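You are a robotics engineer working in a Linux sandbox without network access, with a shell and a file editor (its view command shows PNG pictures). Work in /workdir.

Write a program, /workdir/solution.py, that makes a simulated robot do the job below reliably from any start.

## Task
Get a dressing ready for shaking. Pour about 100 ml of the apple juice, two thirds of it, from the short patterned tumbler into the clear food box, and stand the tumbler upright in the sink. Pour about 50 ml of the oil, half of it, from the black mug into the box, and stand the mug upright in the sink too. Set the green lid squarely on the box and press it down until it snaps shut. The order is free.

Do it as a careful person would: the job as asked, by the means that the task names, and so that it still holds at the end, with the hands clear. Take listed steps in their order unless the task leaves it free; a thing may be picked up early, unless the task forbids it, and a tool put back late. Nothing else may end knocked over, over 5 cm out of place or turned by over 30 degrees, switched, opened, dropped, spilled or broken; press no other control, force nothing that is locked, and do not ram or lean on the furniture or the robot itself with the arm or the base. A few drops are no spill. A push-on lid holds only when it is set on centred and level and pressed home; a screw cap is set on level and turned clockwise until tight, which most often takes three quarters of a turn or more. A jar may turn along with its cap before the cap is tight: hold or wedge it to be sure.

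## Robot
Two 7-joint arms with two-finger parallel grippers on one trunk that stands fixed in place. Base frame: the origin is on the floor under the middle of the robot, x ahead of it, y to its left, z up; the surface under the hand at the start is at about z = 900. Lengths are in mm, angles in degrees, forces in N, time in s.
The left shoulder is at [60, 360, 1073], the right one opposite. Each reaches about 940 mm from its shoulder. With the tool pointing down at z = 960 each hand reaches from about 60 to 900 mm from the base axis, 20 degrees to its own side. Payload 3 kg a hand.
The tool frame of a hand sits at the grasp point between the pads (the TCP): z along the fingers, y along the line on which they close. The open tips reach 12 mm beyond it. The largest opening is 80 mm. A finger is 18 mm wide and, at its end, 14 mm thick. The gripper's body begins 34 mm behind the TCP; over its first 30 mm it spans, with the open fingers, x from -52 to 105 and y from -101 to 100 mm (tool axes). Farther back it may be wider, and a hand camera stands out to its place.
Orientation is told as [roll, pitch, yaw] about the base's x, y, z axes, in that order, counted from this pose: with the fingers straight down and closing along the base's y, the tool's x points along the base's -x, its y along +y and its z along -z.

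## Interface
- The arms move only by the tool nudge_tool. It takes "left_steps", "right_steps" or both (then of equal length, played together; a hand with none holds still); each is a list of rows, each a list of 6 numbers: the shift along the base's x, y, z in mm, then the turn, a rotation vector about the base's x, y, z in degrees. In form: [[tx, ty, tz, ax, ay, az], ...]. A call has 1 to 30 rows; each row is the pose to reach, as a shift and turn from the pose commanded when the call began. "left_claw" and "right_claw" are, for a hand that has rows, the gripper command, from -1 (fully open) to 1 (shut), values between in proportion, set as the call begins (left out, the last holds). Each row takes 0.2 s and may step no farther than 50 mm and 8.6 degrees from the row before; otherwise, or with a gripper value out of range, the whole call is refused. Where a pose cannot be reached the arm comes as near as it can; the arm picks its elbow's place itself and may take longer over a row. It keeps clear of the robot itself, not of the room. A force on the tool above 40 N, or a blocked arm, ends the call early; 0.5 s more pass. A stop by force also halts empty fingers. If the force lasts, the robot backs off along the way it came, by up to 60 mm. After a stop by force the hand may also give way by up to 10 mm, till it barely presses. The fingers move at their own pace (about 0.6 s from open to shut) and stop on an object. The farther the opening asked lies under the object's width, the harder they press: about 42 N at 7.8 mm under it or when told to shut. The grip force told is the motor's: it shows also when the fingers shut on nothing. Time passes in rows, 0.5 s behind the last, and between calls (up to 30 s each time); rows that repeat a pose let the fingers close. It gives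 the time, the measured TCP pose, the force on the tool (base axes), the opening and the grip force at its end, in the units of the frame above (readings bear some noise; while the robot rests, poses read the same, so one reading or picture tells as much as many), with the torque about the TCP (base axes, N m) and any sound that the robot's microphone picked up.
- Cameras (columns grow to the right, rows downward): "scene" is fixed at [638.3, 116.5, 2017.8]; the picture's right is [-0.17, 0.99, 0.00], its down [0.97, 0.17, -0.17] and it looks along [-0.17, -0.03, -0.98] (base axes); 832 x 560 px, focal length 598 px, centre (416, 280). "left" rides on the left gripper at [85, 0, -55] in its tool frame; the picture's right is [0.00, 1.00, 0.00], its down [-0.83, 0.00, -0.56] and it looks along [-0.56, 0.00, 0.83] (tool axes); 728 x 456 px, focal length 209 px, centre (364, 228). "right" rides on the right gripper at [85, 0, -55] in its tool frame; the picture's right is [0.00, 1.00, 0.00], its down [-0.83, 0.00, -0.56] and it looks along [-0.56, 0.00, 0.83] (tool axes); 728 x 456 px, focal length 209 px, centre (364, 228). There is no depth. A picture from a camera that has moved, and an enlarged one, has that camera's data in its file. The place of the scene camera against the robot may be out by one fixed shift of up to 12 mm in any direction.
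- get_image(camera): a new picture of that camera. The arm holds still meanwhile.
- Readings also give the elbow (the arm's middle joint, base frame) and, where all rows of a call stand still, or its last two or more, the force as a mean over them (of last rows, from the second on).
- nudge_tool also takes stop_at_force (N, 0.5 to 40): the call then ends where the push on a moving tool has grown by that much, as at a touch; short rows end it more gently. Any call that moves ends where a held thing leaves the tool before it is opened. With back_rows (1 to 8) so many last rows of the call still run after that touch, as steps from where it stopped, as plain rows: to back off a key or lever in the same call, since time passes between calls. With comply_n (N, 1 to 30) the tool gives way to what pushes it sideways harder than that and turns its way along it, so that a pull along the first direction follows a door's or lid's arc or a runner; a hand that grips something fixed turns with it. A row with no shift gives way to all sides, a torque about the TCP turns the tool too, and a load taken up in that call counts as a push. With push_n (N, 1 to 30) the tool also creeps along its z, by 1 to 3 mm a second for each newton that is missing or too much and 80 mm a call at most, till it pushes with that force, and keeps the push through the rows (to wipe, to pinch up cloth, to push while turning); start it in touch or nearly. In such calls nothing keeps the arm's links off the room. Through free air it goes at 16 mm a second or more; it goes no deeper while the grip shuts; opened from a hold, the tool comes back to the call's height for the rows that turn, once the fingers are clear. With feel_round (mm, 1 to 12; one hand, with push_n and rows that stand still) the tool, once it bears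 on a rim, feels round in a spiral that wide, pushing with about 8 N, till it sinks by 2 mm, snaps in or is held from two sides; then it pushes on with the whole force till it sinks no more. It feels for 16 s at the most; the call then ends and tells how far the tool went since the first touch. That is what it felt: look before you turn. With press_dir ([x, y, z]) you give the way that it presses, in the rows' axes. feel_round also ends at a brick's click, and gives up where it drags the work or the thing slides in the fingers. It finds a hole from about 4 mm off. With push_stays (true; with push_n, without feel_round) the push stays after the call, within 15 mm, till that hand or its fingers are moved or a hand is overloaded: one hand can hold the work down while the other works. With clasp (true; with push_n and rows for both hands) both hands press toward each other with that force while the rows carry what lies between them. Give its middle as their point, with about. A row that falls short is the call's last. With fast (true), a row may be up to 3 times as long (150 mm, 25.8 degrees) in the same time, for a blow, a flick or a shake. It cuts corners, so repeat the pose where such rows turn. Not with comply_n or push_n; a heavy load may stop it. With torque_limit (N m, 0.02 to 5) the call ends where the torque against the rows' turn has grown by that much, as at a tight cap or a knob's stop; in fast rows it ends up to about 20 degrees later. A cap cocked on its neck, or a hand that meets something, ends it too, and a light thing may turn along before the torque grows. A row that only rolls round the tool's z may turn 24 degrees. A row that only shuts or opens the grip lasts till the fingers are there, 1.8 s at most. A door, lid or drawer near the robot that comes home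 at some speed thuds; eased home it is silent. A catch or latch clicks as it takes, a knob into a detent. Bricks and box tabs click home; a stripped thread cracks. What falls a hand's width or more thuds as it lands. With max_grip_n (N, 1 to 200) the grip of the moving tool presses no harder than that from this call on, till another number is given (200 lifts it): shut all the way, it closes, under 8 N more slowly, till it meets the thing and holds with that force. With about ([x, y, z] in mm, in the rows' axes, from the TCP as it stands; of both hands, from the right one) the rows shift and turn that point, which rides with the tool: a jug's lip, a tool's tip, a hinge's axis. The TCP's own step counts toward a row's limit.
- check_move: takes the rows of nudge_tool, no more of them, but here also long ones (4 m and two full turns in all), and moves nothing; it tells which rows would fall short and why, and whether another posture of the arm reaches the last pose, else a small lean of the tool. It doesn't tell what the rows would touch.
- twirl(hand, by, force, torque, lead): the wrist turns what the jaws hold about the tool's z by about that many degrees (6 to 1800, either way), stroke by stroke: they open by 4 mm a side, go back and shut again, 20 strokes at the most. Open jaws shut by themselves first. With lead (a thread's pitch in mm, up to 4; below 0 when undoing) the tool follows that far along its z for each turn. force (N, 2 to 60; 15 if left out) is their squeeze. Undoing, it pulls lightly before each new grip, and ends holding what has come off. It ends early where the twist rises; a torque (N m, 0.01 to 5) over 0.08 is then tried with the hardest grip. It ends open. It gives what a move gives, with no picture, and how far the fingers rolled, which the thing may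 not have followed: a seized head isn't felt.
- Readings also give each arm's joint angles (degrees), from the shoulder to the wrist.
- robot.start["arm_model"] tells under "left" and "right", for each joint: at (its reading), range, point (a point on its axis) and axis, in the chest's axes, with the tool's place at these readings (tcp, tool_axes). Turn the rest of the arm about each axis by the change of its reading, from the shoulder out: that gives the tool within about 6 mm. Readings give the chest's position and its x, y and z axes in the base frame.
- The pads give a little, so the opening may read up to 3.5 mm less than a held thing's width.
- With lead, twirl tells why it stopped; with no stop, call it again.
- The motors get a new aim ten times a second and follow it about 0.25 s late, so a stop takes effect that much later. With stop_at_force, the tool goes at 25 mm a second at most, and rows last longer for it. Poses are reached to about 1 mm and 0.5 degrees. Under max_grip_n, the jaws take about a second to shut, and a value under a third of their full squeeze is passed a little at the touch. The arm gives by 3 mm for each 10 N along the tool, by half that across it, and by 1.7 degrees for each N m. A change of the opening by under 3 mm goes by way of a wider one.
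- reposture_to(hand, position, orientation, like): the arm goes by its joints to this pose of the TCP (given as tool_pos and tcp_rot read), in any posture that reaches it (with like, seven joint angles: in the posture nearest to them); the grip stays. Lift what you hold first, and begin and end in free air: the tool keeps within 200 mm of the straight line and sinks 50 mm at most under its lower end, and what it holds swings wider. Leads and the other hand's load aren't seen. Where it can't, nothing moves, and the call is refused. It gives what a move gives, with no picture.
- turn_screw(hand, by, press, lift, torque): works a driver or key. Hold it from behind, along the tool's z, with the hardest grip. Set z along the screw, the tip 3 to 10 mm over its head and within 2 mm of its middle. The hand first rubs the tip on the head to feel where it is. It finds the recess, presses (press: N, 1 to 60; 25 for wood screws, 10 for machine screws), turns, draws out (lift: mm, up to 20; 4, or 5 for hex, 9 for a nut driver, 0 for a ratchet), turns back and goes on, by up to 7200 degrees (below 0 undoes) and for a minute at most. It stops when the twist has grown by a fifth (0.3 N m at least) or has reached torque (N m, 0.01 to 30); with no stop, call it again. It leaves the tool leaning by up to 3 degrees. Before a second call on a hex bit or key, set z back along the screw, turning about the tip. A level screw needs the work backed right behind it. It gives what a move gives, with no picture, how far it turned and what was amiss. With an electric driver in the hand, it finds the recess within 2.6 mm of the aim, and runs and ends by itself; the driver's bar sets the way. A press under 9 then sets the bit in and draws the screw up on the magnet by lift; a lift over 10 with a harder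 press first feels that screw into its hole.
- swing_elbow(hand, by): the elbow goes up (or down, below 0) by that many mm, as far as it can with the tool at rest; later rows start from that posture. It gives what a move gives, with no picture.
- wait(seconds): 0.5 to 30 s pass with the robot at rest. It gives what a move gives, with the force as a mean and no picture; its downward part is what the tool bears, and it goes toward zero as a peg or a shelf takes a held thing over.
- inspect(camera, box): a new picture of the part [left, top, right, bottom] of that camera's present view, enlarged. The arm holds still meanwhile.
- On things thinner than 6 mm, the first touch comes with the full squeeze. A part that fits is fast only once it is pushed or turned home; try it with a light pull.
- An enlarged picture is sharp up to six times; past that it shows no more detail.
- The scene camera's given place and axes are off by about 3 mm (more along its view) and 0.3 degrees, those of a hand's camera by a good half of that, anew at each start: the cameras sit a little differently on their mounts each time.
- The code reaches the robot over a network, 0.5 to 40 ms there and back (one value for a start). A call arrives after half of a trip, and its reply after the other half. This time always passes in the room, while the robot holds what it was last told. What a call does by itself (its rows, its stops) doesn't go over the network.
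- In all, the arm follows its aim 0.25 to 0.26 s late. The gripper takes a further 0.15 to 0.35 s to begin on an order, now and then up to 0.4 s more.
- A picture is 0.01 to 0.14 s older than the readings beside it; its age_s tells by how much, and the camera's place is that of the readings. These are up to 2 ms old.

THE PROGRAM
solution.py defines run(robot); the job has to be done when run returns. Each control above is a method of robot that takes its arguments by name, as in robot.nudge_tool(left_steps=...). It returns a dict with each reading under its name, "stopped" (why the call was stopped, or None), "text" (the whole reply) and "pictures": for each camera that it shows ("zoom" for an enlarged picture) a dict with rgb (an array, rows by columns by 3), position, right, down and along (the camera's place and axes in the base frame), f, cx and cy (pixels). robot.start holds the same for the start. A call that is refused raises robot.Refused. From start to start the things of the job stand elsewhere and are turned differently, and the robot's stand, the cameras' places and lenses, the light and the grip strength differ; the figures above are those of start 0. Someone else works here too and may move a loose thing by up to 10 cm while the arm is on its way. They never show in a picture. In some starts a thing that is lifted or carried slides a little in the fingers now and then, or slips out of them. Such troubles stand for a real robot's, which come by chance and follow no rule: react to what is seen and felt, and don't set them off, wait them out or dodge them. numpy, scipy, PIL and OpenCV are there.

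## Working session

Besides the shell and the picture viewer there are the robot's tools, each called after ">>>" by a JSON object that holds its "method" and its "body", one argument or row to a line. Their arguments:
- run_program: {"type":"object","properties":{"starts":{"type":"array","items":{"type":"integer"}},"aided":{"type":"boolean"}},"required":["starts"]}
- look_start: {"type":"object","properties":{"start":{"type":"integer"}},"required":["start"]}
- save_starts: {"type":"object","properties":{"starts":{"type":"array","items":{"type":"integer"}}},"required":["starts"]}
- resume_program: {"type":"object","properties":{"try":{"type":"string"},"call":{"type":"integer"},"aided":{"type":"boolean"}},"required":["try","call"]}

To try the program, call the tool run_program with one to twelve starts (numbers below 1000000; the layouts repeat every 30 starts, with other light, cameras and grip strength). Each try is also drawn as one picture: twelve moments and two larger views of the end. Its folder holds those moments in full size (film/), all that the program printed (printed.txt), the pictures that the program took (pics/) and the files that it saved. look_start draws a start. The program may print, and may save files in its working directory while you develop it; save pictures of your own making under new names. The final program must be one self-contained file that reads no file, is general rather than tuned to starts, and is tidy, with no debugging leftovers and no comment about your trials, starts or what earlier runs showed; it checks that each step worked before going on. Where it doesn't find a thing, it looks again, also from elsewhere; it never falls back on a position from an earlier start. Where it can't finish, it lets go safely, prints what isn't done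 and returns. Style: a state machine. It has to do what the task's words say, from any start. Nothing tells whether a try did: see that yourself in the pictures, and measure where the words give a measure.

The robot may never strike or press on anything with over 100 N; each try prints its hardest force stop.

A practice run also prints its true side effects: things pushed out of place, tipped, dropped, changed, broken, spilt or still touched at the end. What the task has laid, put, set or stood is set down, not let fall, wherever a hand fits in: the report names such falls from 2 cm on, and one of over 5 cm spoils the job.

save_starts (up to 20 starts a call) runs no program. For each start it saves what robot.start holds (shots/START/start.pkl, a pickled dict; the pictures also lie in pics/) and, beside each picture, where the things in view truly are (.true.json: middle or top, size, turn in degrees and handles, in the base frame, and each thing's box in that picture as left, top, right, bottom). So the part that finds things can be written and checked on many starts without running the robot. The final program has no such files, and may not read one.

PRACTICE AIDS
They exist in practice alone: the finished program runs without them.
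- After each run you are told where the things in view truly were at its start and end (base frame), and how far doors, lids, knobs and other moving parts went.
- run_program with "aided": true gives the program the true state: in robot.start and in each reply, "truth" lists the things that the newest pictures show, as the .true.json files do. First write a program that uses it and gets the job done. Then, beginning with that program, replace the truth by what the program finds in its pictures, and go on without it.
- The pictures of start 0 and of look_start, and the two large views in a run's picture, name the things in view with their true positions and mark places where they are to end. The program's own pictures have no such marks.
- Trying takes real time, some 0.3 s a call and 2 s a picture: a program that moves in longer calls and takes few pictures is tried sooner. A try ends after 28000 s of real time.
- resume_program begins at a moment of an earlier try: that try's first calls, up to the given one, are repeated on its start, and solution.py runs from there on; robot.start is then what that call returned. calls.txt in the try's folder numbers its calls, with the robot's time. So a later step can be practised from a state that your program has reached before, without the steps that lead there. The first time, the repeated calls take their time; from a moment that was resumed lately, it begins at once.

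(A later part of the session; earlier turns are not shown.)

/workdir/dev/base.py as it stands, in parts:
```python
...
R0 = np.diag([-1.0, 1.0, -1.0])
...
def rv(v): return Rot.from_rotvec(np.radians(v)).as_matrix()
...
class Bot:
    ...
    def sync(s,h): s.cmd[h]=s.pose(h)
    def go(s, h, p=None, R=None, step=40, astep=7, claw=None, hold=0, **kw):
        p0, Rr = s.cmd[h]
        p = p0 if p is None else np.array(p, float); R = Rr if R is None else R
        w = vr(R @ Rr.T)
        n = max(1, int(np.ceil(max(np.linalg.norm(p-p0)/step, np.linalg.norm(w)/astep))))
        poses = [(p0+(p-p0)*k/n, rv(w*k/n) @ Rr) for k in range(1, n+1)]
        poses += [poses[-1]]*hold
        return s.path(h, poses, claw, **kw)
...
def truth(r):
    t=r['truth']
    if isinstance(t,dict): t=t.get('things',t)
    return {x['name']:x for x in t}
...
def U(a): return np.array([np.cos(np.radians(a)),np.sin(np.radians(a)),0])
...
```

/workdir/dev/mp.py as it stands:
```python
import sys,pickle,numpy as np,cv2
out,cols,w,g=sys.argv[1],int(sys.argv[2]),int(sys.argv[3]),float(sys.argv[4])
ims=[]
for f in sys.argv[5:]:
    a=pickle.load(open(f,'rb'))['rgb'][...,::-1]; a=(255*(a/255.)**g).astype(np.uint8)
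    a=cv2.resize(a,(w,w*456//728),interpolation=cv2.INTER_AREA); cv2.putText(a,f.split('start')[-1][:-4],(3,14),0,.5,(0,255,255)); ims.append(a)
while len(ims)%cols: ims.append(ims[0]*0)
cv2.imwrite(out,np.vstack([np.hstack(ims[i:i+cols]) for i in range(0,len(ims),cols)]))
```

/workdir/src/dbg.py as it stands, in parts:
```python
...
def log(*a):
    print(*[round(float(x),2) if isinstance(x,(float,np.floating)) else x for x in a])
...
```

```bash
cd /workdir; cat > dev/slides.py <<'EOF'
import sys,re,glob,numpy as np
for d in sorted(glob.glob(f'runs/{sys.argv[1]}_start*'),key=lambda x:int(x.split('start')[1])):
    print('==',d); prev={}; out=[]
    for l in open(d+'/log.txt'):
        m=re.match(r'\s+(\w+) (tumbler|mug|lid) \[(.*?)\] tilt (\d+) w (\S+) f (\S+) t (\S+) z (\S+)',l)
        if m:
            tag,n=m[1],m[2]; v=np.array(m[3].split(),float)
            if tag in('lid_set','lid_done'): out.append(f'{tag} tilt {m[4]}'); continue
            if n not in prev: out.append(f'{n} f{m[6]} w{m[5]} tilt{m[4]} {v.round()}')
            elif np.linalg.norm(v-prev[n])>2.5: out.append(f'\n    SLIDE {tag} {(v-prev[n]).round()} w{m[5]} tilt{m[4]}\n')
            prev[n]=v
        elif 'moved' in l or 'TROUBLE' in l or 'heard' in l or 'touch True' in l[:11]: out.append('\n    '+l.strip()[:130]+'\n')
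        elif l.startswith('press'): out.append('press z '+l.split('[')[1].split()[2])
    print('   ',' | '.join(out))
EOF
python dev/slides.py 018; cat runs/018_start14/log.txt | cut -c1-200; tail -12 runs/018_start17/log.txt | cut -c1-200
```

```text
== runs/018_start4
    tumbler f36.7 w5.4 tilt0 [ -7. -36.  25.] | 
    moved tumbler_left tumbler [544. 392. 818.] -> [544. 393. 796.] -19.0 tilt 0
 | mug f37.3 w5.6 tilt1 [14. 27. 13.] | 
    SLIDE mug_low [-2. -1.  2.] w5.1 tilt5
 | 
    moved mug_left mug [569. 545. 808.] -> [573. 548. 791.] -100.0 tilt 0
 | lid f37.4 w10.9 tilt5 [  1. -42.  17.] | lid_set tilt 9 | press z 984.7 | lid_done tilt 9
== runs/018_start7
    tumbler f27.7 w6.2 tilt0 [-7. 36. 25.] | 
    SLIDE tumbler_low [-0. -0.  3.] w5.0 tilt7
 | 
    moved tumbler_left tumbler [624. 353. 813.] -> [628. 353. 796.] -144.0 tilt 0
 | mug f27.9 w5.9 tilt1 [ 14. -28.  12.] | 
    moved mug_left mug [613. 528. 810.] -> [612. 528. 791.] 25.0 tilt 0
 | lid f28.3 w10.9 tilt5 [  1. -43.  18.] | lid_set tilt 4 | press z 982.3 | lid_done tilt 4
== runs/018_start8
    tumbler f41.9 w5.8 tilt0 [-7. 36. 25.] | 
    moved tumbler_left tumbler [572. 302. 817.] -> [572. 302. 796.] -137.0 tilt 0
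 | mug f42.0 w4.8 tilt1 [16. 43. 13.] | 
    moved mug_left mug [542. 484. 811.] -> [543. 484. 791.] -149.0 tilt 0
 | lid f41.6 w10.7 tilt5 [ -0. -43.  18.] | lid_set tilt 0 | 
    NOTE t 140.8 ['heard: snap'] stopped in row 15 (right hand): the force on the tool changed by as mu [ 386.5 -145.8  976.2]
 | press z 976.2 | lid_done tilt 0
== runs/018_start9
    tumbler f22.6 w5.9 tilt0 [-7. 35. 25.] | 
    SLIDE tumbler_low [-1. -0.  5.] w5.8 tilt4
 | 
    moved tumbler_left tumbler [543. 293. 814.] -> [544. 291. 796.] 66.0 tilt 0
 | mug f22.9 w4.5 tilt1 [-16. -42.  12.] | 
    moved mug_left mug [542. 431. 809.] -> [545. 433. 791.] -146.0 tilt 0
 | lid f22.6 w10.7 tilt5 [  1. -42.  18.] | 
    SLIDE lid_over [-1. -0.  4.] w10.7 tilt2
 | lid_set tilt 0 | 
    NOTE t 121.7 ['heard: snap'] stopped in row 16 (right hand): the force on the tool changed by as mu [ 381.3 -149.7  976.4]
 | press z 976.4 | lid_done tilt 0
== runs/018_start10
    tumbler f26.1 w6.0 tilt0 [-7. 36. 25.] | 
    moved tumbler_left tumbler [545. 293. 818.] -> [544. 294. 796.] 62.0 tilt 0
 | mug f25.8 w5.1 tilt1 [ 16. -43.  12.] | 
    moved mug_left mug [561. 457. 810.] -> [563. 458. 791.] 72.0 tilt 0
 | lid f26.5 w10.8 tilt5 [  1. -42.  18.] | lid_set tilt 7 | press z 985.1 | lid_done tilt 4
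== runs/018_start11
    tumbler f25.1 w6.1 tilt1 [-7. 35. 26.] | 
    SLIDE tumbler_low [-0. -1.  6.] w5.4 tilt5
 | 
    moved tumbler_left tumbler [624. 355. 811.] -> [622. 353. 796.] -142.0 tilt 0
 | mug f25.2 w5.6 tilt1 [-14. -27.  21.] | 
    SLIDE mug_ready [1. 1. 2.] w5.1 tilt27
 | 
    moved mug_left mug [601. 506. 798.] -> [602. 506. 791.] -76.0 tilt 0
 | lid f25.1 w11.1 tilt5 [  1. -43.  17.] | lid_set tilt 7 | press z 983.2 | lid_done tilt 7
== runs/018_start12
    tumbler f33.1 w5.8 tilt1 [-6. 36. 26.] | 
    SLIDE tumbler_ready [2. 1. 2.] w5.7 tilt21
 | 
    SLIDE tumbler_low [ 2. -1.  6.] w3.7 tilt12
 | 
    moved tumbler_left tumbler [597. 387. 810.] -> [600. 383. 796.] 133.0 tilt 0
 | mug f33.0 w5.9 tilt1 [-14. -27.  13.] | 
    SLIDE mug_ready [1. 1. 3.] w4.8 tilt24
 | 
    SLIDE mug_low [2. 2. 1.] w3.8 tilt2
 | 
    moved mug_left mug [608. 526. 807.] -> [610. 527. 791.] -84.0 tilt 0
 | lid f33.0 w10.7 tilt5 [  0. -42.  18.] | lid_set tilt 0 | 
    NOTE t 128.3 ['heard: snap'] stopped in row 16 (right hand): the force on the tool changed by as mu [442.  -91.4 976.2]
 | press z 976.2 | lid_done tilt 0
== runs/018_start13
    
    touch True
 | tumbler f23.6 w5.2 tilt4 [-10. -33.  33.] | 
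    moved tumbler_left tumbler [647. 290. 810.] -> [646. 293. 796.] -19.0 tilt 0
 | mug f24.1 w4.2 tilt1 [-16. -32.  12.] | 
    moved mug_left mug [652. 429. 812.] -> [652. 428. 791.] -108.0 tilt 0
 | lid f23.7 w11.0 tilt5 [  1. -43.  19.] | lid_set tilt 8 | press z 985.6 | lid_done tilt 7
== runs/018_start14
    tumbler f24.7 w5.9 tilt1 [-7. 36. 26.] | 
    TROUBLE the left hand stopped on its way: stopped in row 8 (left hand): the held thing left the tool; the commanded pose is now th
 | 
    moved trouble bottle [ 576.  124. 1004.] -> [ 574.  127. 1004.] -94.0 tilt 0
 | 
    SLIDE trouble [-52. -76. 112.] w0.0 tilt0

== runs/018_start15
    tumbler f23.9 w6.1 tilt0 [-8. 35. 26.] | 
    moved tumbler_left tumbler [623. 302. 816.] -> [623. 303. 796.] -136.0 tilt 0
 | mug f24.3 w4.0 tilt1 [-16.  32.  13.] | 
    moved mug_left mug [637. 517. 811.] -> [637. 516. 791.] 20.0 tilt 0
 | lid f24.1 w11.2 tilt5 [  1. -42.  18.] | lid_set tilt 0 | 
    NOTE t 129.8 ['heard: snap'] stopped in row 17 (right hand): the force on the tool changed by as mu [ 483.3 -132.9  976.2]
 | press z 976.2 | lid_done tilt 0
== runs/018_start16
    tumbler f30.8 w6.0 tilt0 [-8. 36. 26.] | 
    moved tumbler_left tumbler [594. 393. 817.] -> [595. 393. 796.] 143.0 tilt 0
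 | mug f30.7 w5.1 tilt1 [ 16. -43.  14.] | 
    moved mug_left mug [612. 558. 809.] -> [613. 559. 791.] 73.0 tilt 0
 | lid f31.3 w10.8 tilt5 [  1. -43.  18.] | lid_set tilt 9 | press z 985. | lid_done tilt 9
== runs/018_start17
    tumbler f28.9 w6.0 tilt1 [-7. 36. 26.] | 
    SLIDE tumbler_high [0. 1. 2.] w5.9 tilt2
 | 
    moved tumbler_left tumbler [622. 353. 815.] -> [624. 353. 796.] -138.0 tilt 0
 | mug f29.1 w5.9 tilt0 [-14.  27.  12.] | 
    SLIDE mug_ready [ 1. -2.  3.] w4.8 tilt26
 | 
    moved mug_left mug [623. 544. 808.] -> [624. 543. 791.] 5.0 tilt 0
 | lid f28.9 w10.9 tilt5 [  0. -43.  18.] | 
    NOTE t 125.8 ['heard: thud'] stopped in row 9 (right hand): the held thing left the tool; the comma [ 444.5 -146.8 1039.1]
 | 
    TROUBLE the right hand stopped on its way: stopped in row 9 (right hand): the held thing left the tool; the commanded pose is now 
 | 
    SLIDE trouble [ 66. -10. 111.] w0.0 tilt3

pinch tumbler 165 [ 616.3   68.6  970.  -104.3    5.1   17. ] -2.12 -2.12 -3.17
touch False
width 5.9
     tumbler_up tumbler [-7.  35.7 25.5] tilt 1 w 5.9 f 24.7 t 21.5 z 995.4
  NOTE t 23.5 [] stopped in row 8 (left hand): the held thing left the tool; the comman [ 615.5   68.3 1099. ]
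TROUBLE the left hand stopped on its way: stopped in row 8 (left hand): the held thing left the tool; the commanded pose is now the measured one
  moved trouble bottle [ 576.  124. 1004.] -> [ 574.  127. 1004.] -94.0 tilt 0
     trouble tumbler [-58.5 -40.1 137.9] tilt 0 w 0.0 f 17.3 t 25.0 z 1098.0
{'name': 'patterned tumbler', 'centre': [586.0, 60.0, 946.0], 'size': [83.0, 83.0, 93.0], 'yaw': -91.0, 'tilt': 0, 'foot_top_z': [900.0, 993.0], 'c': array([586.,  60., 946.])}
  NOTE t 102.3 [] stopped in row 8 (left hand): the force on the tool changed by as much [635.3 518.4 806.7]
floor True [635.3 518.4 806.7  49.    0.4  -0. ] [634.7 518.1 803.   49.    0.    0. ]
  moved mug_left mug [623. 544. 808.] -> [624. 543. 791.] 5.0 tilt 0
  NOTE t 118.4 [] stopped in row 18 (right hand): the force on the tool changed by as mu [ 397.9 -271.   929.4]
lid touch True [ 397.9 -271.   929.4   89.7   -4.    -2.4]
lid width 10.9 [0.3 0.  5.3]
     lid_up lid [  0.2 -43.3  17.7] tilt 5 w 10.9 f 28.9 t 123.6 z 1040.5
lid {'name': 'lid', 'centre': [443.0, -271.0, 1026.0], 'size': [170.0, 98.0, 17.0], 'yaw': -90.0, 'tilt': 5, 'foot_top_z': [1010.0, 1043.0], 'c': array([ 443., -271., 1026.])} 10.9
  NOTE t 125.8 ['heard: thud'] stopped in row 9 (right hand): the held thing left the tool; the comma [ 444.5 -146.8 1039.1]
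TROUBLE the right hand stopped on its way: stopped in row 9 (right hand): the held thing left the tool; the commanded pose is now the measured one
     trouble lid [ 66.4 -53.8 128.9] tilt 3 w 0.0 f 20.4 t 125.8 z 1039.1
{'name': 'lid', 'centre': [452.0, -236.0, 913.0], 'size': [170.0, 98.0, 17.0], 'yaw': -115.0, 'tilt': 3, 'foot_top_z': [900.0, 927.0], 'c': array([ 452., -236.,  913.])}
```

```bash
cd /workdir; tail -16 runs/018_start16/calls.txt; tail -12 runs/018_start16/log.txt | cut -c1-200; python dev/mp.py dev/m.png 3 600 0.6 runs/018_start16/*lid_{hover,near,up,over,low,set}.pkl
```

```text
58 106.3 s nudge_tool
59 108.3 s nudge_tool
60 110.4 s nudge_tool
61 110.4 s get_image
62 113.7 s nudge_tool
63 113.8 s get_image
64 115.3 s nudge_tool
65 115.3 s get_image
66 118.0 s nudge_tool
67 119.9 s nudge_tool
68 121.8 s nudge_tool
69 121.9 s get_image
70 123.4 s nudge_tool
71 126.3 s nudge_tool
72 127.8 s nudge_tool
73 127.8 s get_image
lid touch True [ 397.1 -269.5  929.7   89.9   -4.3   -2.7]
lid width 10.8 [0.  1.8 7.7]
     lid_up lid [  1.3 -43.   17.9] tilt 5 w 10.8 f 31.3 t 110.4 z 1038.6
lid {'name': 'lid', 'centre': [441.0, -271.0, 1024.0], 'size': [170.0, 98.0, 17.0], 'yaw': -90.0, 'tilt': 5, 'foot_top_z': [1007.0, 1040.0], 'c': array([ 441., -271., 1024.])} 10.8
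     lid_over lid [  2.  -42.7  17.8] tilt 3 w 10.8 f 31.1 t 113.7 z 1038.9
     lid_low lid [  1.7 -42.9  17.9] tilt 3 w 10.8 f 31.0 t 115.3 z 1000.9
  NOTE t 118.0 [] stopped in row 11 (right hand): the force on the tool changed by as mu [455.  -26.7 986.8]
seat True [455.  -26.7 986.8  17.8  -3.9   0.1] [454.6 -25.6 976.9  18.   -4.   -0. ]
     lid_set lid [  1.9 -39.1 113.9] tilt 9 w 23.5 f 0.1 t 121.8 z 1077.0
  NOTE t 126.3 [] stopped in row 12 (right hand): the force on the tool changed by as mu [466.5 -67.1 985. ]
press True [466.5 -67.1 985.   18.1   0.1  -0.5] [-0.6  0.   2.7]
     lid_done lid [  0.2  -5.1 153.3] tilt 9 w 0.0 f 24.2 t 127.8 z 1119.3
```

View /workdir/dev/m.png

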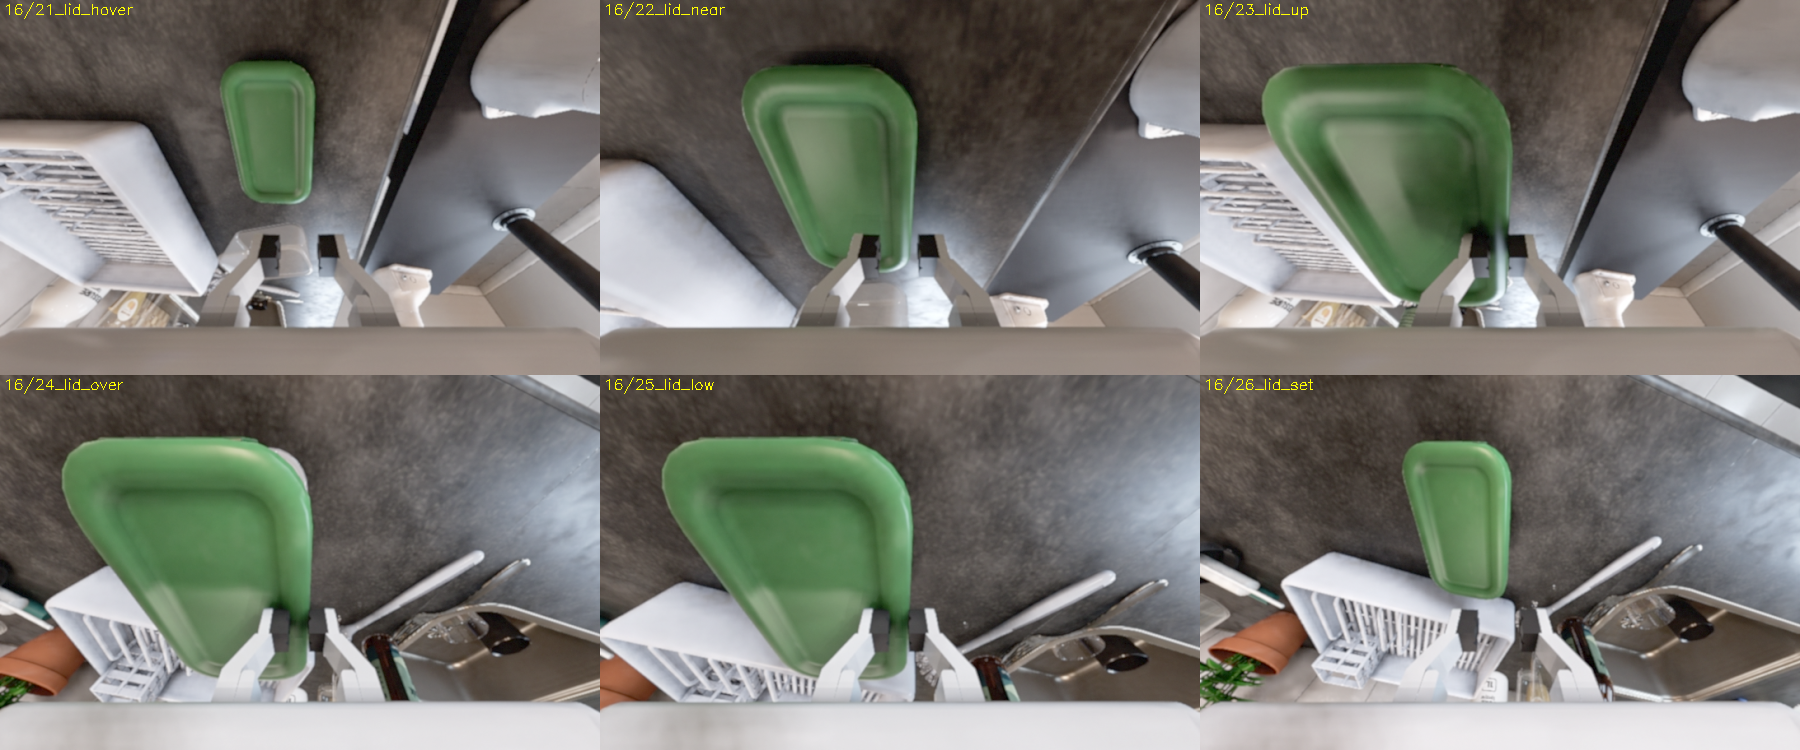

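```bash
cd /workdir; cat dev/base.py > solution.py; cat >> solution.py <<'EOF'
def run(robot):
    import contextlib
    with open('log.txt','w') as f, contextlib.redirect_stdout(f): run2(robot)
def run2(robot):
    b=Bot(robot); h='right'
    u=U(18); v=U(108); box=np.array([466,-68,0.])
    def st():
        T=truth(robot.get_image(camera='right')); t=T['lid']; print('TRUTH',t['centre'],t['yaw'],t['tilt'],t['foot_top_z'],T.get('food box',{}).get('centre'),b.last['right_grip_width'],b.last['right_tool_pos'])
    for roll in (0,4):
        R=rv([0,0,18])@rv([roll,0,0])@R0
        c=box+v*(43.5-roll*.28)+u*1.5
        b.go(h,c+[0,0,1000],R); st()
        for da,dv in [(0,-4),(0,-3),(0,-2),(0,-1),(0,0),(0,1),(0,2),(0,3),(0,4),(-5,0),(-3.5,0),(-2,0),(2,0),(3.5,0),(5,0)]:
            p=c+u*da+v*dv
            b.go(h,p+[0,0,997],R); b.go(h,p+[0,0,970],R,step=2,stop_at_force=2)
            m=np.array(b.last['right_tool_pos'])-box
            print('PECK roll',roll,da,dv,'along %.1f across %.1f z %.1f'%(m@u,m@v,m[2]),b.last['right_tcp_rot'],b.last['right_wrist_force'])
            b.go(h,b.cmd[h][0]*[1,1,0]+[0,0,997],R)
        st()
EOF
```

```text
(no output)
```

>>> {"method": "resume_program", "body": {
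  "try": "018_start16",
  "call": 64,
  "aided": true
}}

```text
start 16: the program ran to its end; ended at 215 s after 96 calls; force stops 0; side effects: food box/cap is still touched; picture: runs/019_start16/film.png
truly, at the start (base frame, mm): patterned tumbler middle [702.0, 109.0, 946.0], turned -78.0 degrees; food box middle [466.0, -68.0, 930.0], turned 18.0 degrees; sink bowl top [671.0, 458.0, 750.0], turned -90.0 degrees; mug middle [378.0, 322.0, 941.0], turned 171.0 degrees; beer bottle middle [626.0, 174.0, 1004.0], turned -90.0 degrees; table fork middle [499.0, 212.0, 907.0], turned -17.0 degrees; tall glass middle [760.0, 175.0, 964.0], turned -82.0 degrees; dish brush middle [539.0, 125.0, 922.0], turned -24.0 degrees; lid middle [440.0, -271.0, 913.0], turned -90.0 degrees; soap pump middle [918.0, 227.0, 1056.0], slid to -0.0 (shut 0.0, open 11.0); mixer tap spout middle [879.0, 578.0, 1170.0], turned to 24.0 degrees (shut 0.0, open 60.0); pump collar middle [922.0, 230.0, 973.0], turned -86.0 degrees
truly, at the end (base frame, mm): patterned tumbler middle [595.0, 393.0, 796.0], turned 143.0 degrees; food box middle [461.0, -70.0, 930.0], turned 18.0 degrees; sink bowl top [671.0, 458.0, 750.0], turned -90.0 degrees; mug middle [613.0, 559.0, 791.0], turned 73.0 degrees; lid middle [470.0, -67.0, 978.0], turned -162.0 degrees; dish brush middle [540.0, 128.0, 922.0], turned -24.0 degrees; table fork middle [499.0, 212.0, 907.0], turned -17.0 degrees; beer bottle middle [626.0, 174.0, 1004.0], turned -90.0 degrees; dish drainer middle [748.0, -127.0, 950.0], turned -90.0 degrees; tall glass middle [760.0, 175.0, 964.0], turned -82.0 degrees; sink plug middle [415.0, 680.0, 913.0], turned -90.0 degrees
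truly, parts that move: soap pump slides from 0 (shut) to 11 (open) mm: -0 at the start, -0 to -0 on the way, -0 at the end; mixer tap spout turns from 0 (shut) to 60 (open) degrees: 24 at the start, 24 to 24 on the way, 24 at the end; relief valve slides from 0 (shut) to 8 (open) mm: -0 at the start, -0 to -0 on the way, -0 at the end; sprayer plunger slides from 0 (shut) to 85 (open) mm: 0 at the start, 0 to 0 on the way, 0 at the end; thumb lever turns from 0 (shut) to 14 (open) degrees: -0 at the start, -0 to -0 on the way, -0 at the end; tap lever turns from 0 (shut) to 40 (open) degrees: 0 at the start, 0 to 0 on the way, 0 at the end
```

```bash
cd /workdir; grep -E "PECK|TRUTH|heard" runs/019_start16/log.txt
```

```text
TRUTH [465.0, -67.0, 983.0] -162.0 1 [972.0, 993.0] [466.0, -68.0, 930.0] 11.1 [454.1, -25.8, 1000.9]
PECK roll 0 0 -4 along 2.6 across 40.7 z 986.8 [0.0, 0.0, 17.9] [0.6, 0.6, 0.3]
PECK roll 0 0 -3 along 1.0 across 40.4 z 995.4 [-0.1, -0.1, 17.9] [-0.3, 0.8, 0.0]
PECK roll 0 0 -2 along 1.5 across 41.1 z 986.4 [-0.1, 0.0, 18.2] [0.0, 0.2, 0.4]
PECK roll 0 0 -1 along 2.1 across 42.5 z 986.1 [0.0, 0.0, 18.2] [0.6, 0.2, 0.0]
PECK roll 0 0 0 along 1.4 across 43.5 z 985.6 [0.0, 0.0, 17.7] [-0.1, 0.2, -0.6]
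PECK roll 0 0 1 along 1.2 across 43.7 z 985.2 [0.0, 0.0, 18.2] [-0.1, -1.1, -0.1]
PECK roll 0 0 2 along 2.3 across 46.5 z 984.9 [-0.1, -0.1, 18.3] [0.3, 0.8, 0.6]
PECK roll 0 0 3 along 0.8 across 46.2 z 984.1 [0.1, 0.0, 17.7] [0.3, 0.1, 0.0]
PECK roll 0 0 4 along 1.6 across 46.8 z 984.8 [0.1, 0.1, 17.7] [-0.4, 0.1, 1.4]
PECK roll 0 -5 0 along -2.9 across 43.4 z 995.8 [0.1, 0.0, 18.2] [-0.7, -0.2, 1.3]
PECK roll 0 -3.5 0 along -2.6 across 43.7 z 995.7 [0.1, 0.0, 18.3] [-0.6, -0.3, 1.0]
PECK roll 0 -2 0 along -1.1 across 43.6 z 995.5 [-0.3, 0.0, 17.8] [0.2, 0.7, -0.2]
PECK roll 0 2 0 along 4.5 across 44.1 z 985.9 [-0.3, 0.0, 17.8] [-0.3, -0.5, -0.5]
PECK roll 0 3.5 0 along 4.5 across 43.2 z 985.2 [0.4, 0.1, 18.3] [-0.1, 0.0, 0.5]
PECK roll 0 5 0 along 6.1 across 43.1 z 986.0 [0.1, -0.2, 17.8] [-0.4, 0.5, 0.3]
TRUTH [469.0, -66.0, 980.0] -162.0 1 [969.0, 990.0] [465.0, -68.0, 930.0] 11.1 [458.0, -24.6, 996.3]
TRUTH [465.0, -66.0, 980.0] -162.0 4 [967.0, 993.0] [465.0, -68.0, 930.0] 11.1 [454.3, -26.1, 1000.0]
PECK roll 4 0 -4 along 1.3 across 39.0 z 988.7 [3.8, 0.2, 17.8] [-1.1, 0.2, 0.7]
PECK roll 4 0 -3 along 1.6 across 39.4 z 988.7 [4.1, -0.1, 18.3] [-0.3, 0.4, 0.3]
PECK roll 4 0 -2 along 2.3 across 40.1 z 987.3 [4.1, 0.0, 17.8] [0.7, 0.2, 0.9]
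PECK roll 4 0 -1 along 0.5 across 40.8 z 988.7 [3.8, 0.0, 18.4] [0.0, -0.2, -0.3]
PECK roll 4 0 0 along 2.4 across 43.8 z 990.1 [3.6, -0.1, 17.8] [-0.8, 0.1, -1.2]
PECK roll 4 0 1 along 1.2 across 42.6 z 990.7 [4.5, 0.1, 17.8] [0.1, -0.4, -0.5]
PECK roll 4 0 2 along 1.7 across 44.9 z 989.4 [3.8, 0.2, 18.3] [0.4, 0.2, -0.8]
PECK roll 4 0 3 along 0.7 across 44.6 z 989.3 [4.1, -0.2, 17.8] [0.3, -0.8, -0.6]
PECK roll 4 0 4 along 1.9 across 46.9 z 989.5 [4.1, -0.2, 17.8] [0.9, -0.3, 1.1]
PECK roll 4 -5 0 along -3.5 across 42.6 z 988.9 [3.7, 0.1, 18.3] [-0.5, -0.3, 0.4]
PECK roll 4 -3.5 0 along -2.0 across 42.2 z 989.0 [4.2, 0.1, 18.0] [-0.6, -0.4, -0.3]
PECK roll 4 -2 0 along -0.8 across 43.1 z 989.0 [4.2, 0.1, 18.0] [-0.5, -1.2, -0.1]
PECK roll 4 2 0 along 3.8 across 42.5 z 989.0 [3.8, -0.2, 18.0] [-0.2, 0.2, 0.4]
PECK roll 4 3.5 0 along 5.5 across 41.8 z 989.0 [4.2, 0.1, 18.0] [0.6, 0.8, 0.5]
PECK roll 4 5 0 along 6.3 across 42.9 z 988.6 [3.8, -0.2, 18.0] [0.4, -0.8, -0.3]
TRUTH [470.0, -67.0, 978.0] -162.0 2 [968.0, 988.0] [461.0, -70.0, 930.0] 11.1 [458.3, -26.4, 996.8]
```

```bash
cd /workdir; cat runs/007_start0/solution.py | sed -n '/^def run/,$p'; cat runs/007_start0/printed.txt | cut -c1-200; cat dev/base.py > solution.py; cat >> solution.py <<'EOF'
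def run(robot):
    import contextlib
    with open('log.txt','w') as f, contextlib.redirect_stdout(f): run2(robot)
def run2(robot):
    b=Bot(robot); h='right'
    u=U(18); v=U(108); box=np.array([466,-68,0.])
    def st(tag):
        T=truth(robot.get_image(camera='right')); t=T['lid']; print('TRUTH',tag,t['centre'],t['yaw'],t['tilt'],t['foot_top_z'],T.get('food box',{}).get('centre'),T.get('food box',{}).get('tilt'),b.last['right_grip_width'],b.last['right_tool_pos'])
        if 'food box' in T: box[:2]=T['food box']['centre'][:2]
    R=rv([0,0,18])@rv([-1,0,0])@R0
    for da,dv in [(0,0),(3,0),(0,3),(0,-3),(-3,0),(3,3)]:
        b.go(h,box+v*120+[0,0,1030],R); st('before')
        p=box+v*(43+dv)+u*(2+da)
        b.go(h,p+[0,0,1005],R); b.go(h,p+[0,0,970],R,step=2,stop_at_force=3)
        print('TOUCH',da,dv,b.last['right_tool_pos'])
        t0=b.last['time']
        r=robot.nudge_tool(right_steps=[[0]*6]*3,push_n=5,feel_round=5); b.last=r; b.sync(h)
        m=np.array(b.last['right_tool_pos'])-box
        print('FEEL along %.1f across %.1f z %.1f'%(m@u,m@v,m[2]),r['time']-t0,[l for l in r['text'].split('\n') if not l.startswith(('left_','right_','chest','time'))]); st('after')
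        b.go(h,b.cmd[h][0]*[1,1,0]+[0,0,1005],R,step=5,stop_at_force=4)
        if b.last['stopped']: st('stuck'); break
EOF
```

```text
def run(robot):
    b = Bot(robot); h='right'
    T = truth(robot.start)
    lid = np.array(T['lid']['centre']); ly=T['lid']['yaw'];box=np.array(T['food box']['centre']); by=T['food box']['yaw']
    # profile across the rim with a finger corner
    R=rv([0,0,0])@rv([0,-35,0])@rpy2R([0,0,0])
    b.go(h,lid+[0,0,60],R,claw=1,hold=3)
    for dx in [None]+list(range(-38,-20,2))+list(range(26,54,2)):
        q=lid+[(dx if dx is not None else 0)+0.5,0,0]
        b.go(h,q+[0,0,30],hold=1); b.go(h,q+[0,0,8],step=1.5,stop_at_force=1.5); b.go(h,hold=2); show(b,h,'prof %s'%dx); b.go(h,q+[0,0,30])
    T=tr(b,h,['lid'])
    lid = np.array(T['lid']['centre']); ly=T['lid']['yaw']
    A=rv([0,0,ly+90]); roll=-4
    g = lid+A@[-42,0,0]
    R=A@rv([2.7,0,0])@rv([0,roll,0])@rpy2R([0,0,90])
    b.go(h, g+[0,0,50], R, claw=0.45, hold=2)
    b.go(h, g+[0,0,26], hold=2)
    r=b.go(h, g+[0,0,5], step=1, stop_at_force=2); show(b,h,'touch')
    b.go(h, b.cmd[h][0]+[0,0,-3],hold=2); show(b,h,'down')
    b.go(h, claw=1, hold=6); show(b,h,'closed')
    p=b.cmd[h][0].copy()
    b.go(h, p+[0,0,20], step=10,hold=2); show(b,h,'lifted'); tr(b,h,['lid'])
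    b.go(h, p+[0,60,260], step=20,hold=2); show(b,h,'lifted'); T=tr(b,h,['lid'])
    b.go('left',[480,60,1120],rpy2R([0,-56,-90]))
    zoom_at(b,'left',T['lid']['centre'],80,'u1')
    b.go('left',[560,20,1170],rpy2R([0,-56,-100]))
    zoom_at(b,'left',T['lid']['centre'],80,'u2')
    zoom_at(b,'left',b.cmd[h][0],25,'u3')
    b.go('left',[500,300,1250],rpy2R([0,0,0]))
    b.go(h, p+[0,60,100], step=20,hold=2); T=tr(b,h,['lid'])
    p,Rc=b.pose(h)
    off=np.array(T['lid']['centre'])-p
    dy=(by-T['lid']['yaw']+90)%180-90
    Rd=rv([0,0,dy])@rv([-2.7,0,0])
    pt=box+[0,0,60]-Rd@off
    b.go(h, pt, Rd@Rc, step=15,astep=4,hold=2); show(b,h,'over'); T=tr(b,h,['lid','food box'])
    b.go(h, b.cmd[h][0]+np.r_[(box-T['lid']['centre'])[:2],0],hold=2)
    r=b.go(h, b.cmd[h][0]+[0,0,-45], step=1.5, stop_at_force=2); show(b,h,'set'); T=tr(b,h,['lid','food box'])
    zoom_at(b,h,box+[0,0,40],70,'d')
    b.go(h, claw=0.1, hold=5); b.go(h,b.cmd[h][0]+[0,0,30]); T=tr(b,h,['lid','food box'])
    b.go(h, np.r_[box[:2],1000], rpy2R([0,0,by]),claw=1,hold=3)
    for f in (10,20,30,39):
        r=b.go(h, np.r_[box[:2],955], step=1, stop_at_force=f); print([l for l in r['text'].split('\n') if not l.startswith(('left','right_','chest'))]); b.go(h,hold=2); show(b,h,'press');  T=tr(b,h,['lid','food box'])
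        b.go(h, np.r_[box[:2],990])
    b.go(h, box+[0,-120,150],claw=-1)
    zoom_at(b,h,box+[0,0,20],90,'e')
STOP stopped in row 8 (right hand): the force on the tool changed by as much as was asked; the commanded pose now lies on the row's line, as far along as the tool got
prof None t 7.0 [490.3, -321.1, 934.1] [0.1, -34.9, 0.0] F [-0.04, 0.05, 0.38] w 0.0 32.7 []
STOP stopped in row 6 (right hand): the force on the tool changed by as much as was asked; the commanded pose now lies on the row's line, as far along as the tool got
prof -38 t 13.4 [452.2, -321.4, 936.9] [0.2, -35.0, 0.0] F [-0.21, 0.15, 1.0] w 0.0 32.6 []
STOP stopped in row 9 (right hand): the force on the tool changed by as much as was asked; the commanded pose now lies on the row's line, as far along as the tool got
prof -36 t 18.5 [455.3, -321.4, 933.5] [0.2, -35.0, 0.0] F [-0.19, -0.1, 0.86] w 0.0 32.5 []
STOP stopped in row 8 (right hand): the force on the tool changed by as much as was asked; the commanded pose now lies on the row's line, as far along as the tool got
prof -34 t 23.4 [456.1, -320.9, 933.8] [0.2, -35.0, 0.0] F [-0.24, -0.2, 0.75] w 0.0 32.5 []
STOP stopped in row 8 (right hand): the force on the tool changed by as much as was asked; the commanded pose now lies on the row's line, as far along as the tool got
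prof -32 t 28.3 [458.4, -319.6, 933.8] [0.2, -35.0, 0.0] F [0.09, -0.08, 0.5] w 0.0 32.3 []
STOP stopped in row 8 (right hand): the force on the tool changed by as much as was asked; the commanded pose now lies on the row's line, as far along as the tool got
prof -30 t 33.1 [460.7, -320.9, 933.6] [0.2, -35.0, 0.0] F [-0.07, -0.17, 1.32] w 0.0 32.7 []
STOP stopped in row 8 (right hand): the force on the tool changed by as much as was asked; the commanded pose now lies on the row's line, as far along as the tool got
prof -28 t 38.0 [462.0, -321.3, 933.5] [0.2, -35.0, 0.0] F [0.05, -0.14, 1.17] w 0.0 32.7 []
STOP stopped in row 8 (right hand): the force on the tool changed by as much as was asked; the commanded pose now lies on the row's line, as far along as the tool got
prof -26 t 42.9 [464.6, -321.2, 933.8] [0.2, -35.0, 0.0] F [0.4, 0.1, 0.86] w 0.0 32.4 []
STOP stopped in row 8 (right hand): the force on the tool changed by as much as was asked; the commanded pose now lies on the row's line, as far along as the tool got
prof -24 t 47.8 [466.9, -321.1, 933.8] [0.2, -35.0, 0.0] F [-0.13, 0.31, 0.42] w 0.0 32.2 []
STOP stopped in row 9 (right hand): the force on the tool changed by as much as was asked; the commanded pose now lies on the row's line, as far along as the tool got
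prof -22 t 52.9 [468.5, -321.1, 933.7] [0.2, -35.0, 0.0] F [-0.3, 0.33, 0.76] w 0.0 33.0 []
STOP stopped in row 8 (right hand): the force on the tool changed by as much as was asked; the commanded pose now lies on the row's line, as far along as the tool got
prof 26 t 57.8 [516.9, -321.6, 933.8] [0.2, -35.0, 0.0] F [-0.29, -0.01, 0.58] w 0.0 32.4 []
STOP stopped in row 9 (right hand): the force on the tool changed by as much as was asked; the commanded pose now lies on the row's line, as far along as the tool got
prof 28 t 62.8 [518.4, -319.7, 933.8] [0.2, -35.0, 0.0] F [0.01, 0.13, 0.67] w 0.0 32.6 []
STOP stopped in row 8 (right hand): the force on the tool changed by as much as was asked; the commanded pose now lies on the row's line, as far along as the tool got
prof 30 t 67.8 [519.9, -321.3, 933.8] [0.2, -35.0, 0.0] F [0.06, 0.08, 1.04] w 0.0 32.5 []
STOP stopped in row 8 (right hand): the force on the tool changed by as much as was asked; the commanded pose now lies on the row's line, as far along as the tool got
prof 32 t 72.6 [522.1, -321.7, 933.6] [0.2, -35.0, 0.0] F [0.06, 0.06, 0.57] w 0.0 32.5 []
STOP stopped in row 8 (right hand): the force on the tool changed by as much as was asked; the commanded pose now lies on the row's line, as far along as the tool got
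prof 34 t 77.4 [524.6, -321.1, 934.4] [0.2, -35.0, 0.0] F [-0.23, 0.02, 0.7] w 0.0 32.5 []
STOP stopped in row 7 (right hand): the force on the tool changed by as much as was asked; the commanded pose now lies on the row's line, as far along as the tool got
prof 36 t 82.2 [527.1, -320.7, 935.1] [0.1, -35.0, 0.0] F [-0.29, 0.27, 0.49] w 0.0 32.6 []
STOP stopped in row 7 (right hand): the force on the tool changed by as much as was asked; the commanded pose now lies on the row's line, as far along as the tool got
prof 38 t 86.9 [528.6, -320.7, 935.1] [0.1, -35.0, 0.0] F [-0.03, -0.05, -0.12] w 0.0 33.1 []
STOP stopped in row 7 (right hand): the force on the tool changed by as much as was asked; the commanded pose now lies on the row's line, as far along as the tool got
prof 40 t 91.6 [530.6, -321.2, 935.4] [0.1, -35.0, 0.0] F [0.24, -0.14, 0.51] w 0.0 32.4 []
STOP stopped in row 7 (right hand): the force on the tool changed by as much as was asked; the commanded pose now lies on the row's line, as far along as the tool got
prof 42 t 96.4 [531.8, -321.2, 935.1] [0.2, -35.0, 0.0] F [-0.06, -0.06, 0.43] w 0.0 32.5 []
STOP stopped in row 8 (right hand): the force on the tool changed by as much as was asked; the commanded pose now lies on the row's line, as far along as the tool got
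prof 44 t 101.2 [533.5, -320.8, 934.8] [0.2, -35.0, 0.0] F [-0.05, -0.13, 0.38] w 0.0 32.6 []
STOP stopped in row 7 (right hand): the force on the tool changed by as much as was asked; the commanded pose now lies on the row's line, as far along as the tool got
prof 46 t 105.8 [536.8, -320.8, 936.0] [0.2, -35.0, 0.0] F [-0.17, 0.08, 0.15] w 0.0 32.5 []
STOP stopped in row 5 (right hand): the force on the tool changed by as much as was asked; the commanded pose now lies on the row's line, as far along as the tool got
prof 48 t 110.2 [538.4, -321.6, 937.5] [0.1, -35.0, 0.0] F [-0.1, -0.11, 0.08] w 0.0 32.8 []
STOP stopped in row 7 (right hand): the force on the tool changed by as much as was asked; the commanded pose now lies on the row's line, as far along as the tool got
prof 50 t 114.8 [540.9, -320.4, 936.9] [0.2, -35.0, 0.0] F [0.33, -0.42, 0.73] w 0.0 32.8 []
STOP stopped in row 6 (right hand): the force on the tool changed by as much as was asked; the commanded pose now lies on the row's line, as far along as the tool got
prof 52 t 119.2 [542.2, -321.6, 936.6] [0.2, -35.0, 0.0] F [0.47, 0.14, 0.56] w 0.0 32.6 []
    lid [495.0, -324.0, 913.0] -92.0 3 [900.0, 927.0]
STOP stopped in row 13 (right hand): the force on the tool changed by as much as was asked; the commanded pose now lies on the row's line, as far along as the tool got
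touch t 127.8 [453.3, -322.2, 929.4] [-4.1, -2.8, 88.0] F [0.3, -0.7, 1.0] w 21.7 0.3 []
down t 128.9 [453.2, -322.2, 928.9] [-4.3, -2.8, 88.1] F [-2.2, -0.56, 6.77] w 21.7 0.0 []
closed t 131.2 [453.7, -322.1, 929.0] [-4.5, -2.9, 88.1] F [-1.91, -0.19, 6.44] w 10.7 42.2 []
lifted t 132.5 [452.7, -322.1, 945.7] [-4.2, -2.8, 88.1] F [0.14, 0.16, 0.02] w 10.7 42.1 []
    lid [496.0, -324.0, 931.0] -92.0 4 [916.0, 945.0]
lifted t 136.1 [452.0, -262.2, 1184.5] [-4.2, -2.8, 88.1] F [-0.16, 0.23, -0.08] w 10.7 42.2 []
    lid [496.0, -264.0, 1169.0] -92.0 4 [1154.0, 1184.0]
    lid [497.0, -264.0, 1012.0] -92.0 4 [997.0, 1027.0]
over t 151.6 [462.3, -93.4, 1004.5] [-4.3, -0.2, 19.2] F [0.06, 0.01, -0.4] w 10.7 41.8 []
    lid [476.0, -135.0, 990.0] -161.0 2 [979.0, 1001.0]
    food box [477.0, -135.0, 930.0] 19.0 0 [900.0, 961.0]
STOP stopped in row 20 (right hand): the force on the tool changed by as much as was asked; the commanded pose now lies on the row's line, as far along as the tool got
set t 157.3 [464.3, -92.1, 977.5] [-4.3, -0.2, 19.2] F [-0.4, -0.7, 1.0] w 10.7 41.9 []
    lid [478.0, -134.0, 962.0] -161.0 2 [951.0, 973.0]
    food box [478.0, -134.0, 931.0] 19.0 1 [900.0, 961.0]
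    lid [478.0, -135.0, 961.0] -161.0 0 [952.0, 969.0]
    food box [478.0, -134.0, 930.0] 19.0 0 [900.0, 961.0]
STOP stopped in row 30 (right hand): the force on the tool changed by as much as was asked; the commanded pose now lies on the row's line, as far along as the tool got
['time: 168.2', "right joints allow a turn about the tool's z of: [110.0, -210.0]", 'heard: snap', "stopped in row 30 (right hand): the force on the tool changed by as much as was asked; the commanded
press t 169.3 [476.9, -135.6, 976.9] [-0.2, 0.1, 18.9] F [-0.01, -0.06, 0.04] w 0.0 32.5 []
    lid [478.0, -135.0, 959.0] -161.0 0 [951.0, 968.0]
    food box [478.0, -135.0, 930.0] 19.0 0 [900.0, 961.0]
STOP stopped in row 24 (right hand): the force on the tool changed by as much as was asked; the commanded pose now lies on the row's line, as far along as the tool got
['time: 175.4', "right joints allow a turn about the tool's z of: [110.0, -210.0]", "stopped in row 24 (right hand): the force on the tool changed by as much as was asked; the commanded pose now lies 
press t 176.5 [476.4, -136.1, 976.4] [-0.1, 0.4, 18.9] F [0.04, 0.25, 1.73] w 0.0 32.2 []
    lid [478.0, -135.0, 959.0] -161.0 0 [951.0, 968.0]
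    food box [478.0, -135.0, 930.0] 19.0 0 [900.0, 961.0]
STOP stopped in row 29 (right hand): the force on the tool changed by as much as was asked; the commanded pose now lies on the row's line, as far along as the tool got
['time: 183.6', "right joints allow a turn about the tool's z of: [110.0, -210.0]", "stopped in row 29 (right hand): the force on the tool changed by as much as was asked; the commanded pose now lies 
press t 184.7 [476.8, -135.1, 976.2] [-0.2, 0.0, 18.9] F [-0.27, -0.31, 2.77] w 0.0 32.5 []
    lid [478.0, -135.0, 959.0] -161.0 0 [951.0, 968.0]
    food box [478.0, -135.0, 930.0] 19.0 0 [900.0, 961.0]
STOP stopped in row 3 (right hand): the force on the tool passed its limit at 41 N (the readings are from after the stop); the commanded pose is now the measured one
['time: 193.0', "right joints allow a turn about the tool's z of: [110.0, -210.0]", 'stops so far: 1, the hardest at 41 N', 'stopped in row 3 (right hand): the force on the tool passed its limit at 41
press t 194.1 [479.2, -133.7, 976.2] [-0.1, -0.6, 19.0] F [-0.25, -0.25, 3.18] w 0.3 0.4 []
    lid [480.0, -135.0, 959.0] -160.0 0 [951.0, 968.0]
    food box [480.0, -135.0, 930.0] 20.0 0 [900.0, 961.0]
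```

>>> {"method": "resume_program", "body": {
  "try": "018_start16",
  "call": 64,
  "aided": true
}}

```text
start 16: the program ran to its end; ended at 222 s after 42 calls; force stops 0; side effects: food box was pushed out of place; food box/cap is still touched; picture: runs/020_start16/film.png
truly, at the start (base frame, mm): patterned tumbler middle [702.0, 109.0, 946.0], turned -78.0 degrees; food box middle [466.0, -68.0, 930.0], turned 18.0 degrees; sink bowl top [671.0, 458.0, 750.0], turned -90.0 degrees; mug middle [378.0, 322.0, 941.0], turned 171.0 degrees; beer bottle middle [626.0, 174.0, 1004.0], turned -90.0 degrees; table fork middle [499.0, 212.0, 907.0], turned -17.0 degrees; tall glass middle [760.0, 175.0, 964.0], turned -82.0 degrees; dish brush middle [539.0, 125.0, 922.0], turned -24.0 degrees; lid middle [440.0, -271.0, 913.0], turned -90.0 degrees; soap pump middle [918.0, 227.0, 1056.0], slid to -0.0 (shut 0.0, open 11.0); mixer tap spout middle [879.0, 578.0, 1170.0], turned to 24.0 degrees (shut 0.0, open 60.0); pump collar middle [922.0, 230.0, 973.0], turned -86.0 degrees
truly, at the end (base frame, mm): patterned tumbler middle [595.0, 393.0, 796.0], turned 143.0 degrees; food box middle [434.0, -13.0, 930.0], turned 19.0 degrees; sink bowl top [671.0, 458.0, 750.0], turned -90.0 degrees; mug middle [613.0, 559.0, 791.0], turned 73.0 degrees; lid middle [438.0, -10.0, 990.0], turned -162.0 degrees; dish brush middle [540.0, 128.0, 922.0], turned -24.0 degrees; table fork middle [499.0, 212.0, 907.0], turned -17.0 degrees; beer bottle middle [626.0, 174.0, 1004.0], turned -90.0 degrees; tall glass middle [760.0, 175.0, 964.0], turned -82.0 degrees; dish drainer middle [748.0, -127.0, 950.0], turned -90.0 degrees; sink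 plug middle [415.0, 680.0, 913.0], turned -90.0 degrees
truly, parts that move: soap pump slides from 0 (shut) to 11 (open) mm: -0 at the start, -0 to -0 on the way, -0 at the end; mixer tap spout turns from 0 (shut) to 60 (open) degrees: 24 at the start, 24 to 24 on the way, 24 at the end
```

```bash
cd /workdir; grep -vE "^STOP|^NOTE ..stopped" runs/020_start16/log.txt | cut -c1-330
```

```text
TRUTH before [440.0, 6.0, 1015.0] -162.0 1 [1005.0, 1024.0] [466.0, -68.0, 930.0] 0 11.1 [428.0, 47.6, 1031.7]
TOUCH 0 0 [454.3, -24.9, 979.9]
FEEL along 0.8 across 38.8 z 976.1 17.39999999999999 ["right joints allow a turn about the tool's z of: [90.0, -230.0]", 'the right tool went since the first touch: [0.4, -5.4, -1.4]']
TRUTH after [467.0, -72.0, 960.0] -161.0 2 [950.0, 971.0] [467.0, -72.0, 930.0] 0 11.1 [454.8, -30.8, 976.1]
TRUTH before [442.0, -1.0, 1012.0] -162.0 2 [1001.0, 1023.0] [465.0, -73.0, 930.0] 0 11.1 [430.4, 40.5, 1027.2]
TOUCH 3 0 [455.4, -29.6, 983.9]
FEEL along 5.3 across 37.7 z 978.9 17.099999999999994 ["right joints allow a turn about the tool's z of: [90.0, -230.0]", 'the right tool went since the first touch: [2.2, -5.6, -4.1]']
TRUTH after [470.0, -78.0, 966.0] -161.0 6 [948.0, 983.0] [468.0, -81.0, 930.0] 0 11.1 [458.4, -35.5, 978.9]
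TRUTH before [441.0, -9.0, 1015.0] -162.0 4 [1000.0, 1029.0] [439.0, -10.0, 979.0] 3 11.1 [429.8, 32.9, 1029.8]
TOUCH 0 3 [426.0, 33.3, 983.3]
FEEL along -0.5 across 43.9 z 976.3 5.099999999999994 ["right joints allow a turn about the tool's z of: [80.0, -240.0]", 'the right tool went since the first touch: [-1.2, -2.0, -6.6]', 'stopped in row 3 (right hand): it sank and bears again, or is held from two sides; the commanded pose is now the measured one']
TRUTH after [437.0, -11.0, 966.0] -161.0 9 [949.0, 982.0] [439.0, -13.0, 930.0] 0 11.1 [425.0, 31.6, 976.3]
TRUTH before [414.0, 58.0, 1012.0] -162.0 4 [1000.0, 1024.0] [438.0, -13.0, 930.0] 0 11.1 [402.6, 99.7, 1027.1]
TOUCH 0 -3 [428.1, 25.4, 986.9]
FEEL along 7.9 across 38.8 z 986.8 17.099999999999994 ["right joints allow a turn about the tool's z of: [90.0, -240.0]", 'the right tool went since the first touch: [5.7, 0.1, 0.0]']
TRUTH after [444.0, -15.0, 971.0] -162.0 3 [961.0, 982.0] [434.0, -12.0, 930.0] 0 11.1 [433.5, 26.3, 986.8]
TRUTH before [406.0, 58.0, 1011.0] -162.0 3 [1000.0, 1022.0] [434.0, -13.0, 930.0] 0 11.1 [394.3, 99.8, 1026.5]
TOUCH -3 0 [418.2, 25.9, 994.2]
FEEL along -4.0 across 43.7 z 985.1 5.699999999999989 ["right joints allow a turn about the tool's z of: [80.0, -240.0]", 'the right tool went since the first touch: [-1.7, 1.5, -7.4]', 'stopped in row 3 (right hand): it sank and bears again, or is held from two sides; the commanded pose is now the measured one']
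TRUTH after [429.0, -14.0, 969.0] -162.0 8 [948.0, 991.0] [435.0, -13.0, 930.0] 0 11.1 [416.7, 27.3, 985.1]
TRUTH before [409.0, 60.0, 1013.0] -162.0 5 [996.0, 1029.0] [435.0, -13.0, 930.0] 0 11.1 [397.2, 101.2, 1028.9]
TOUCH 3 3 [425.9, 32.3, 990.5]
FEEL along 5.9 across 45.2 z 981.2 4.800000000000011 ["right joints allow a turn about the tool's z of: [90.0, -240.0]", 'the right tool went since the first touch: [0.4, -0.4, -7.6]', 'stopped in row 3 (right hand): it sank and bears again, or is held from two sides; the commanded pose is now the measured one']
TRUTH after [437.0, -10.0, 966.0] -162.0 6 [948.0, 984.0] [434.0, -12.0, 930.0] 0 11.1 [426.6, 31.8, 981.2]
```

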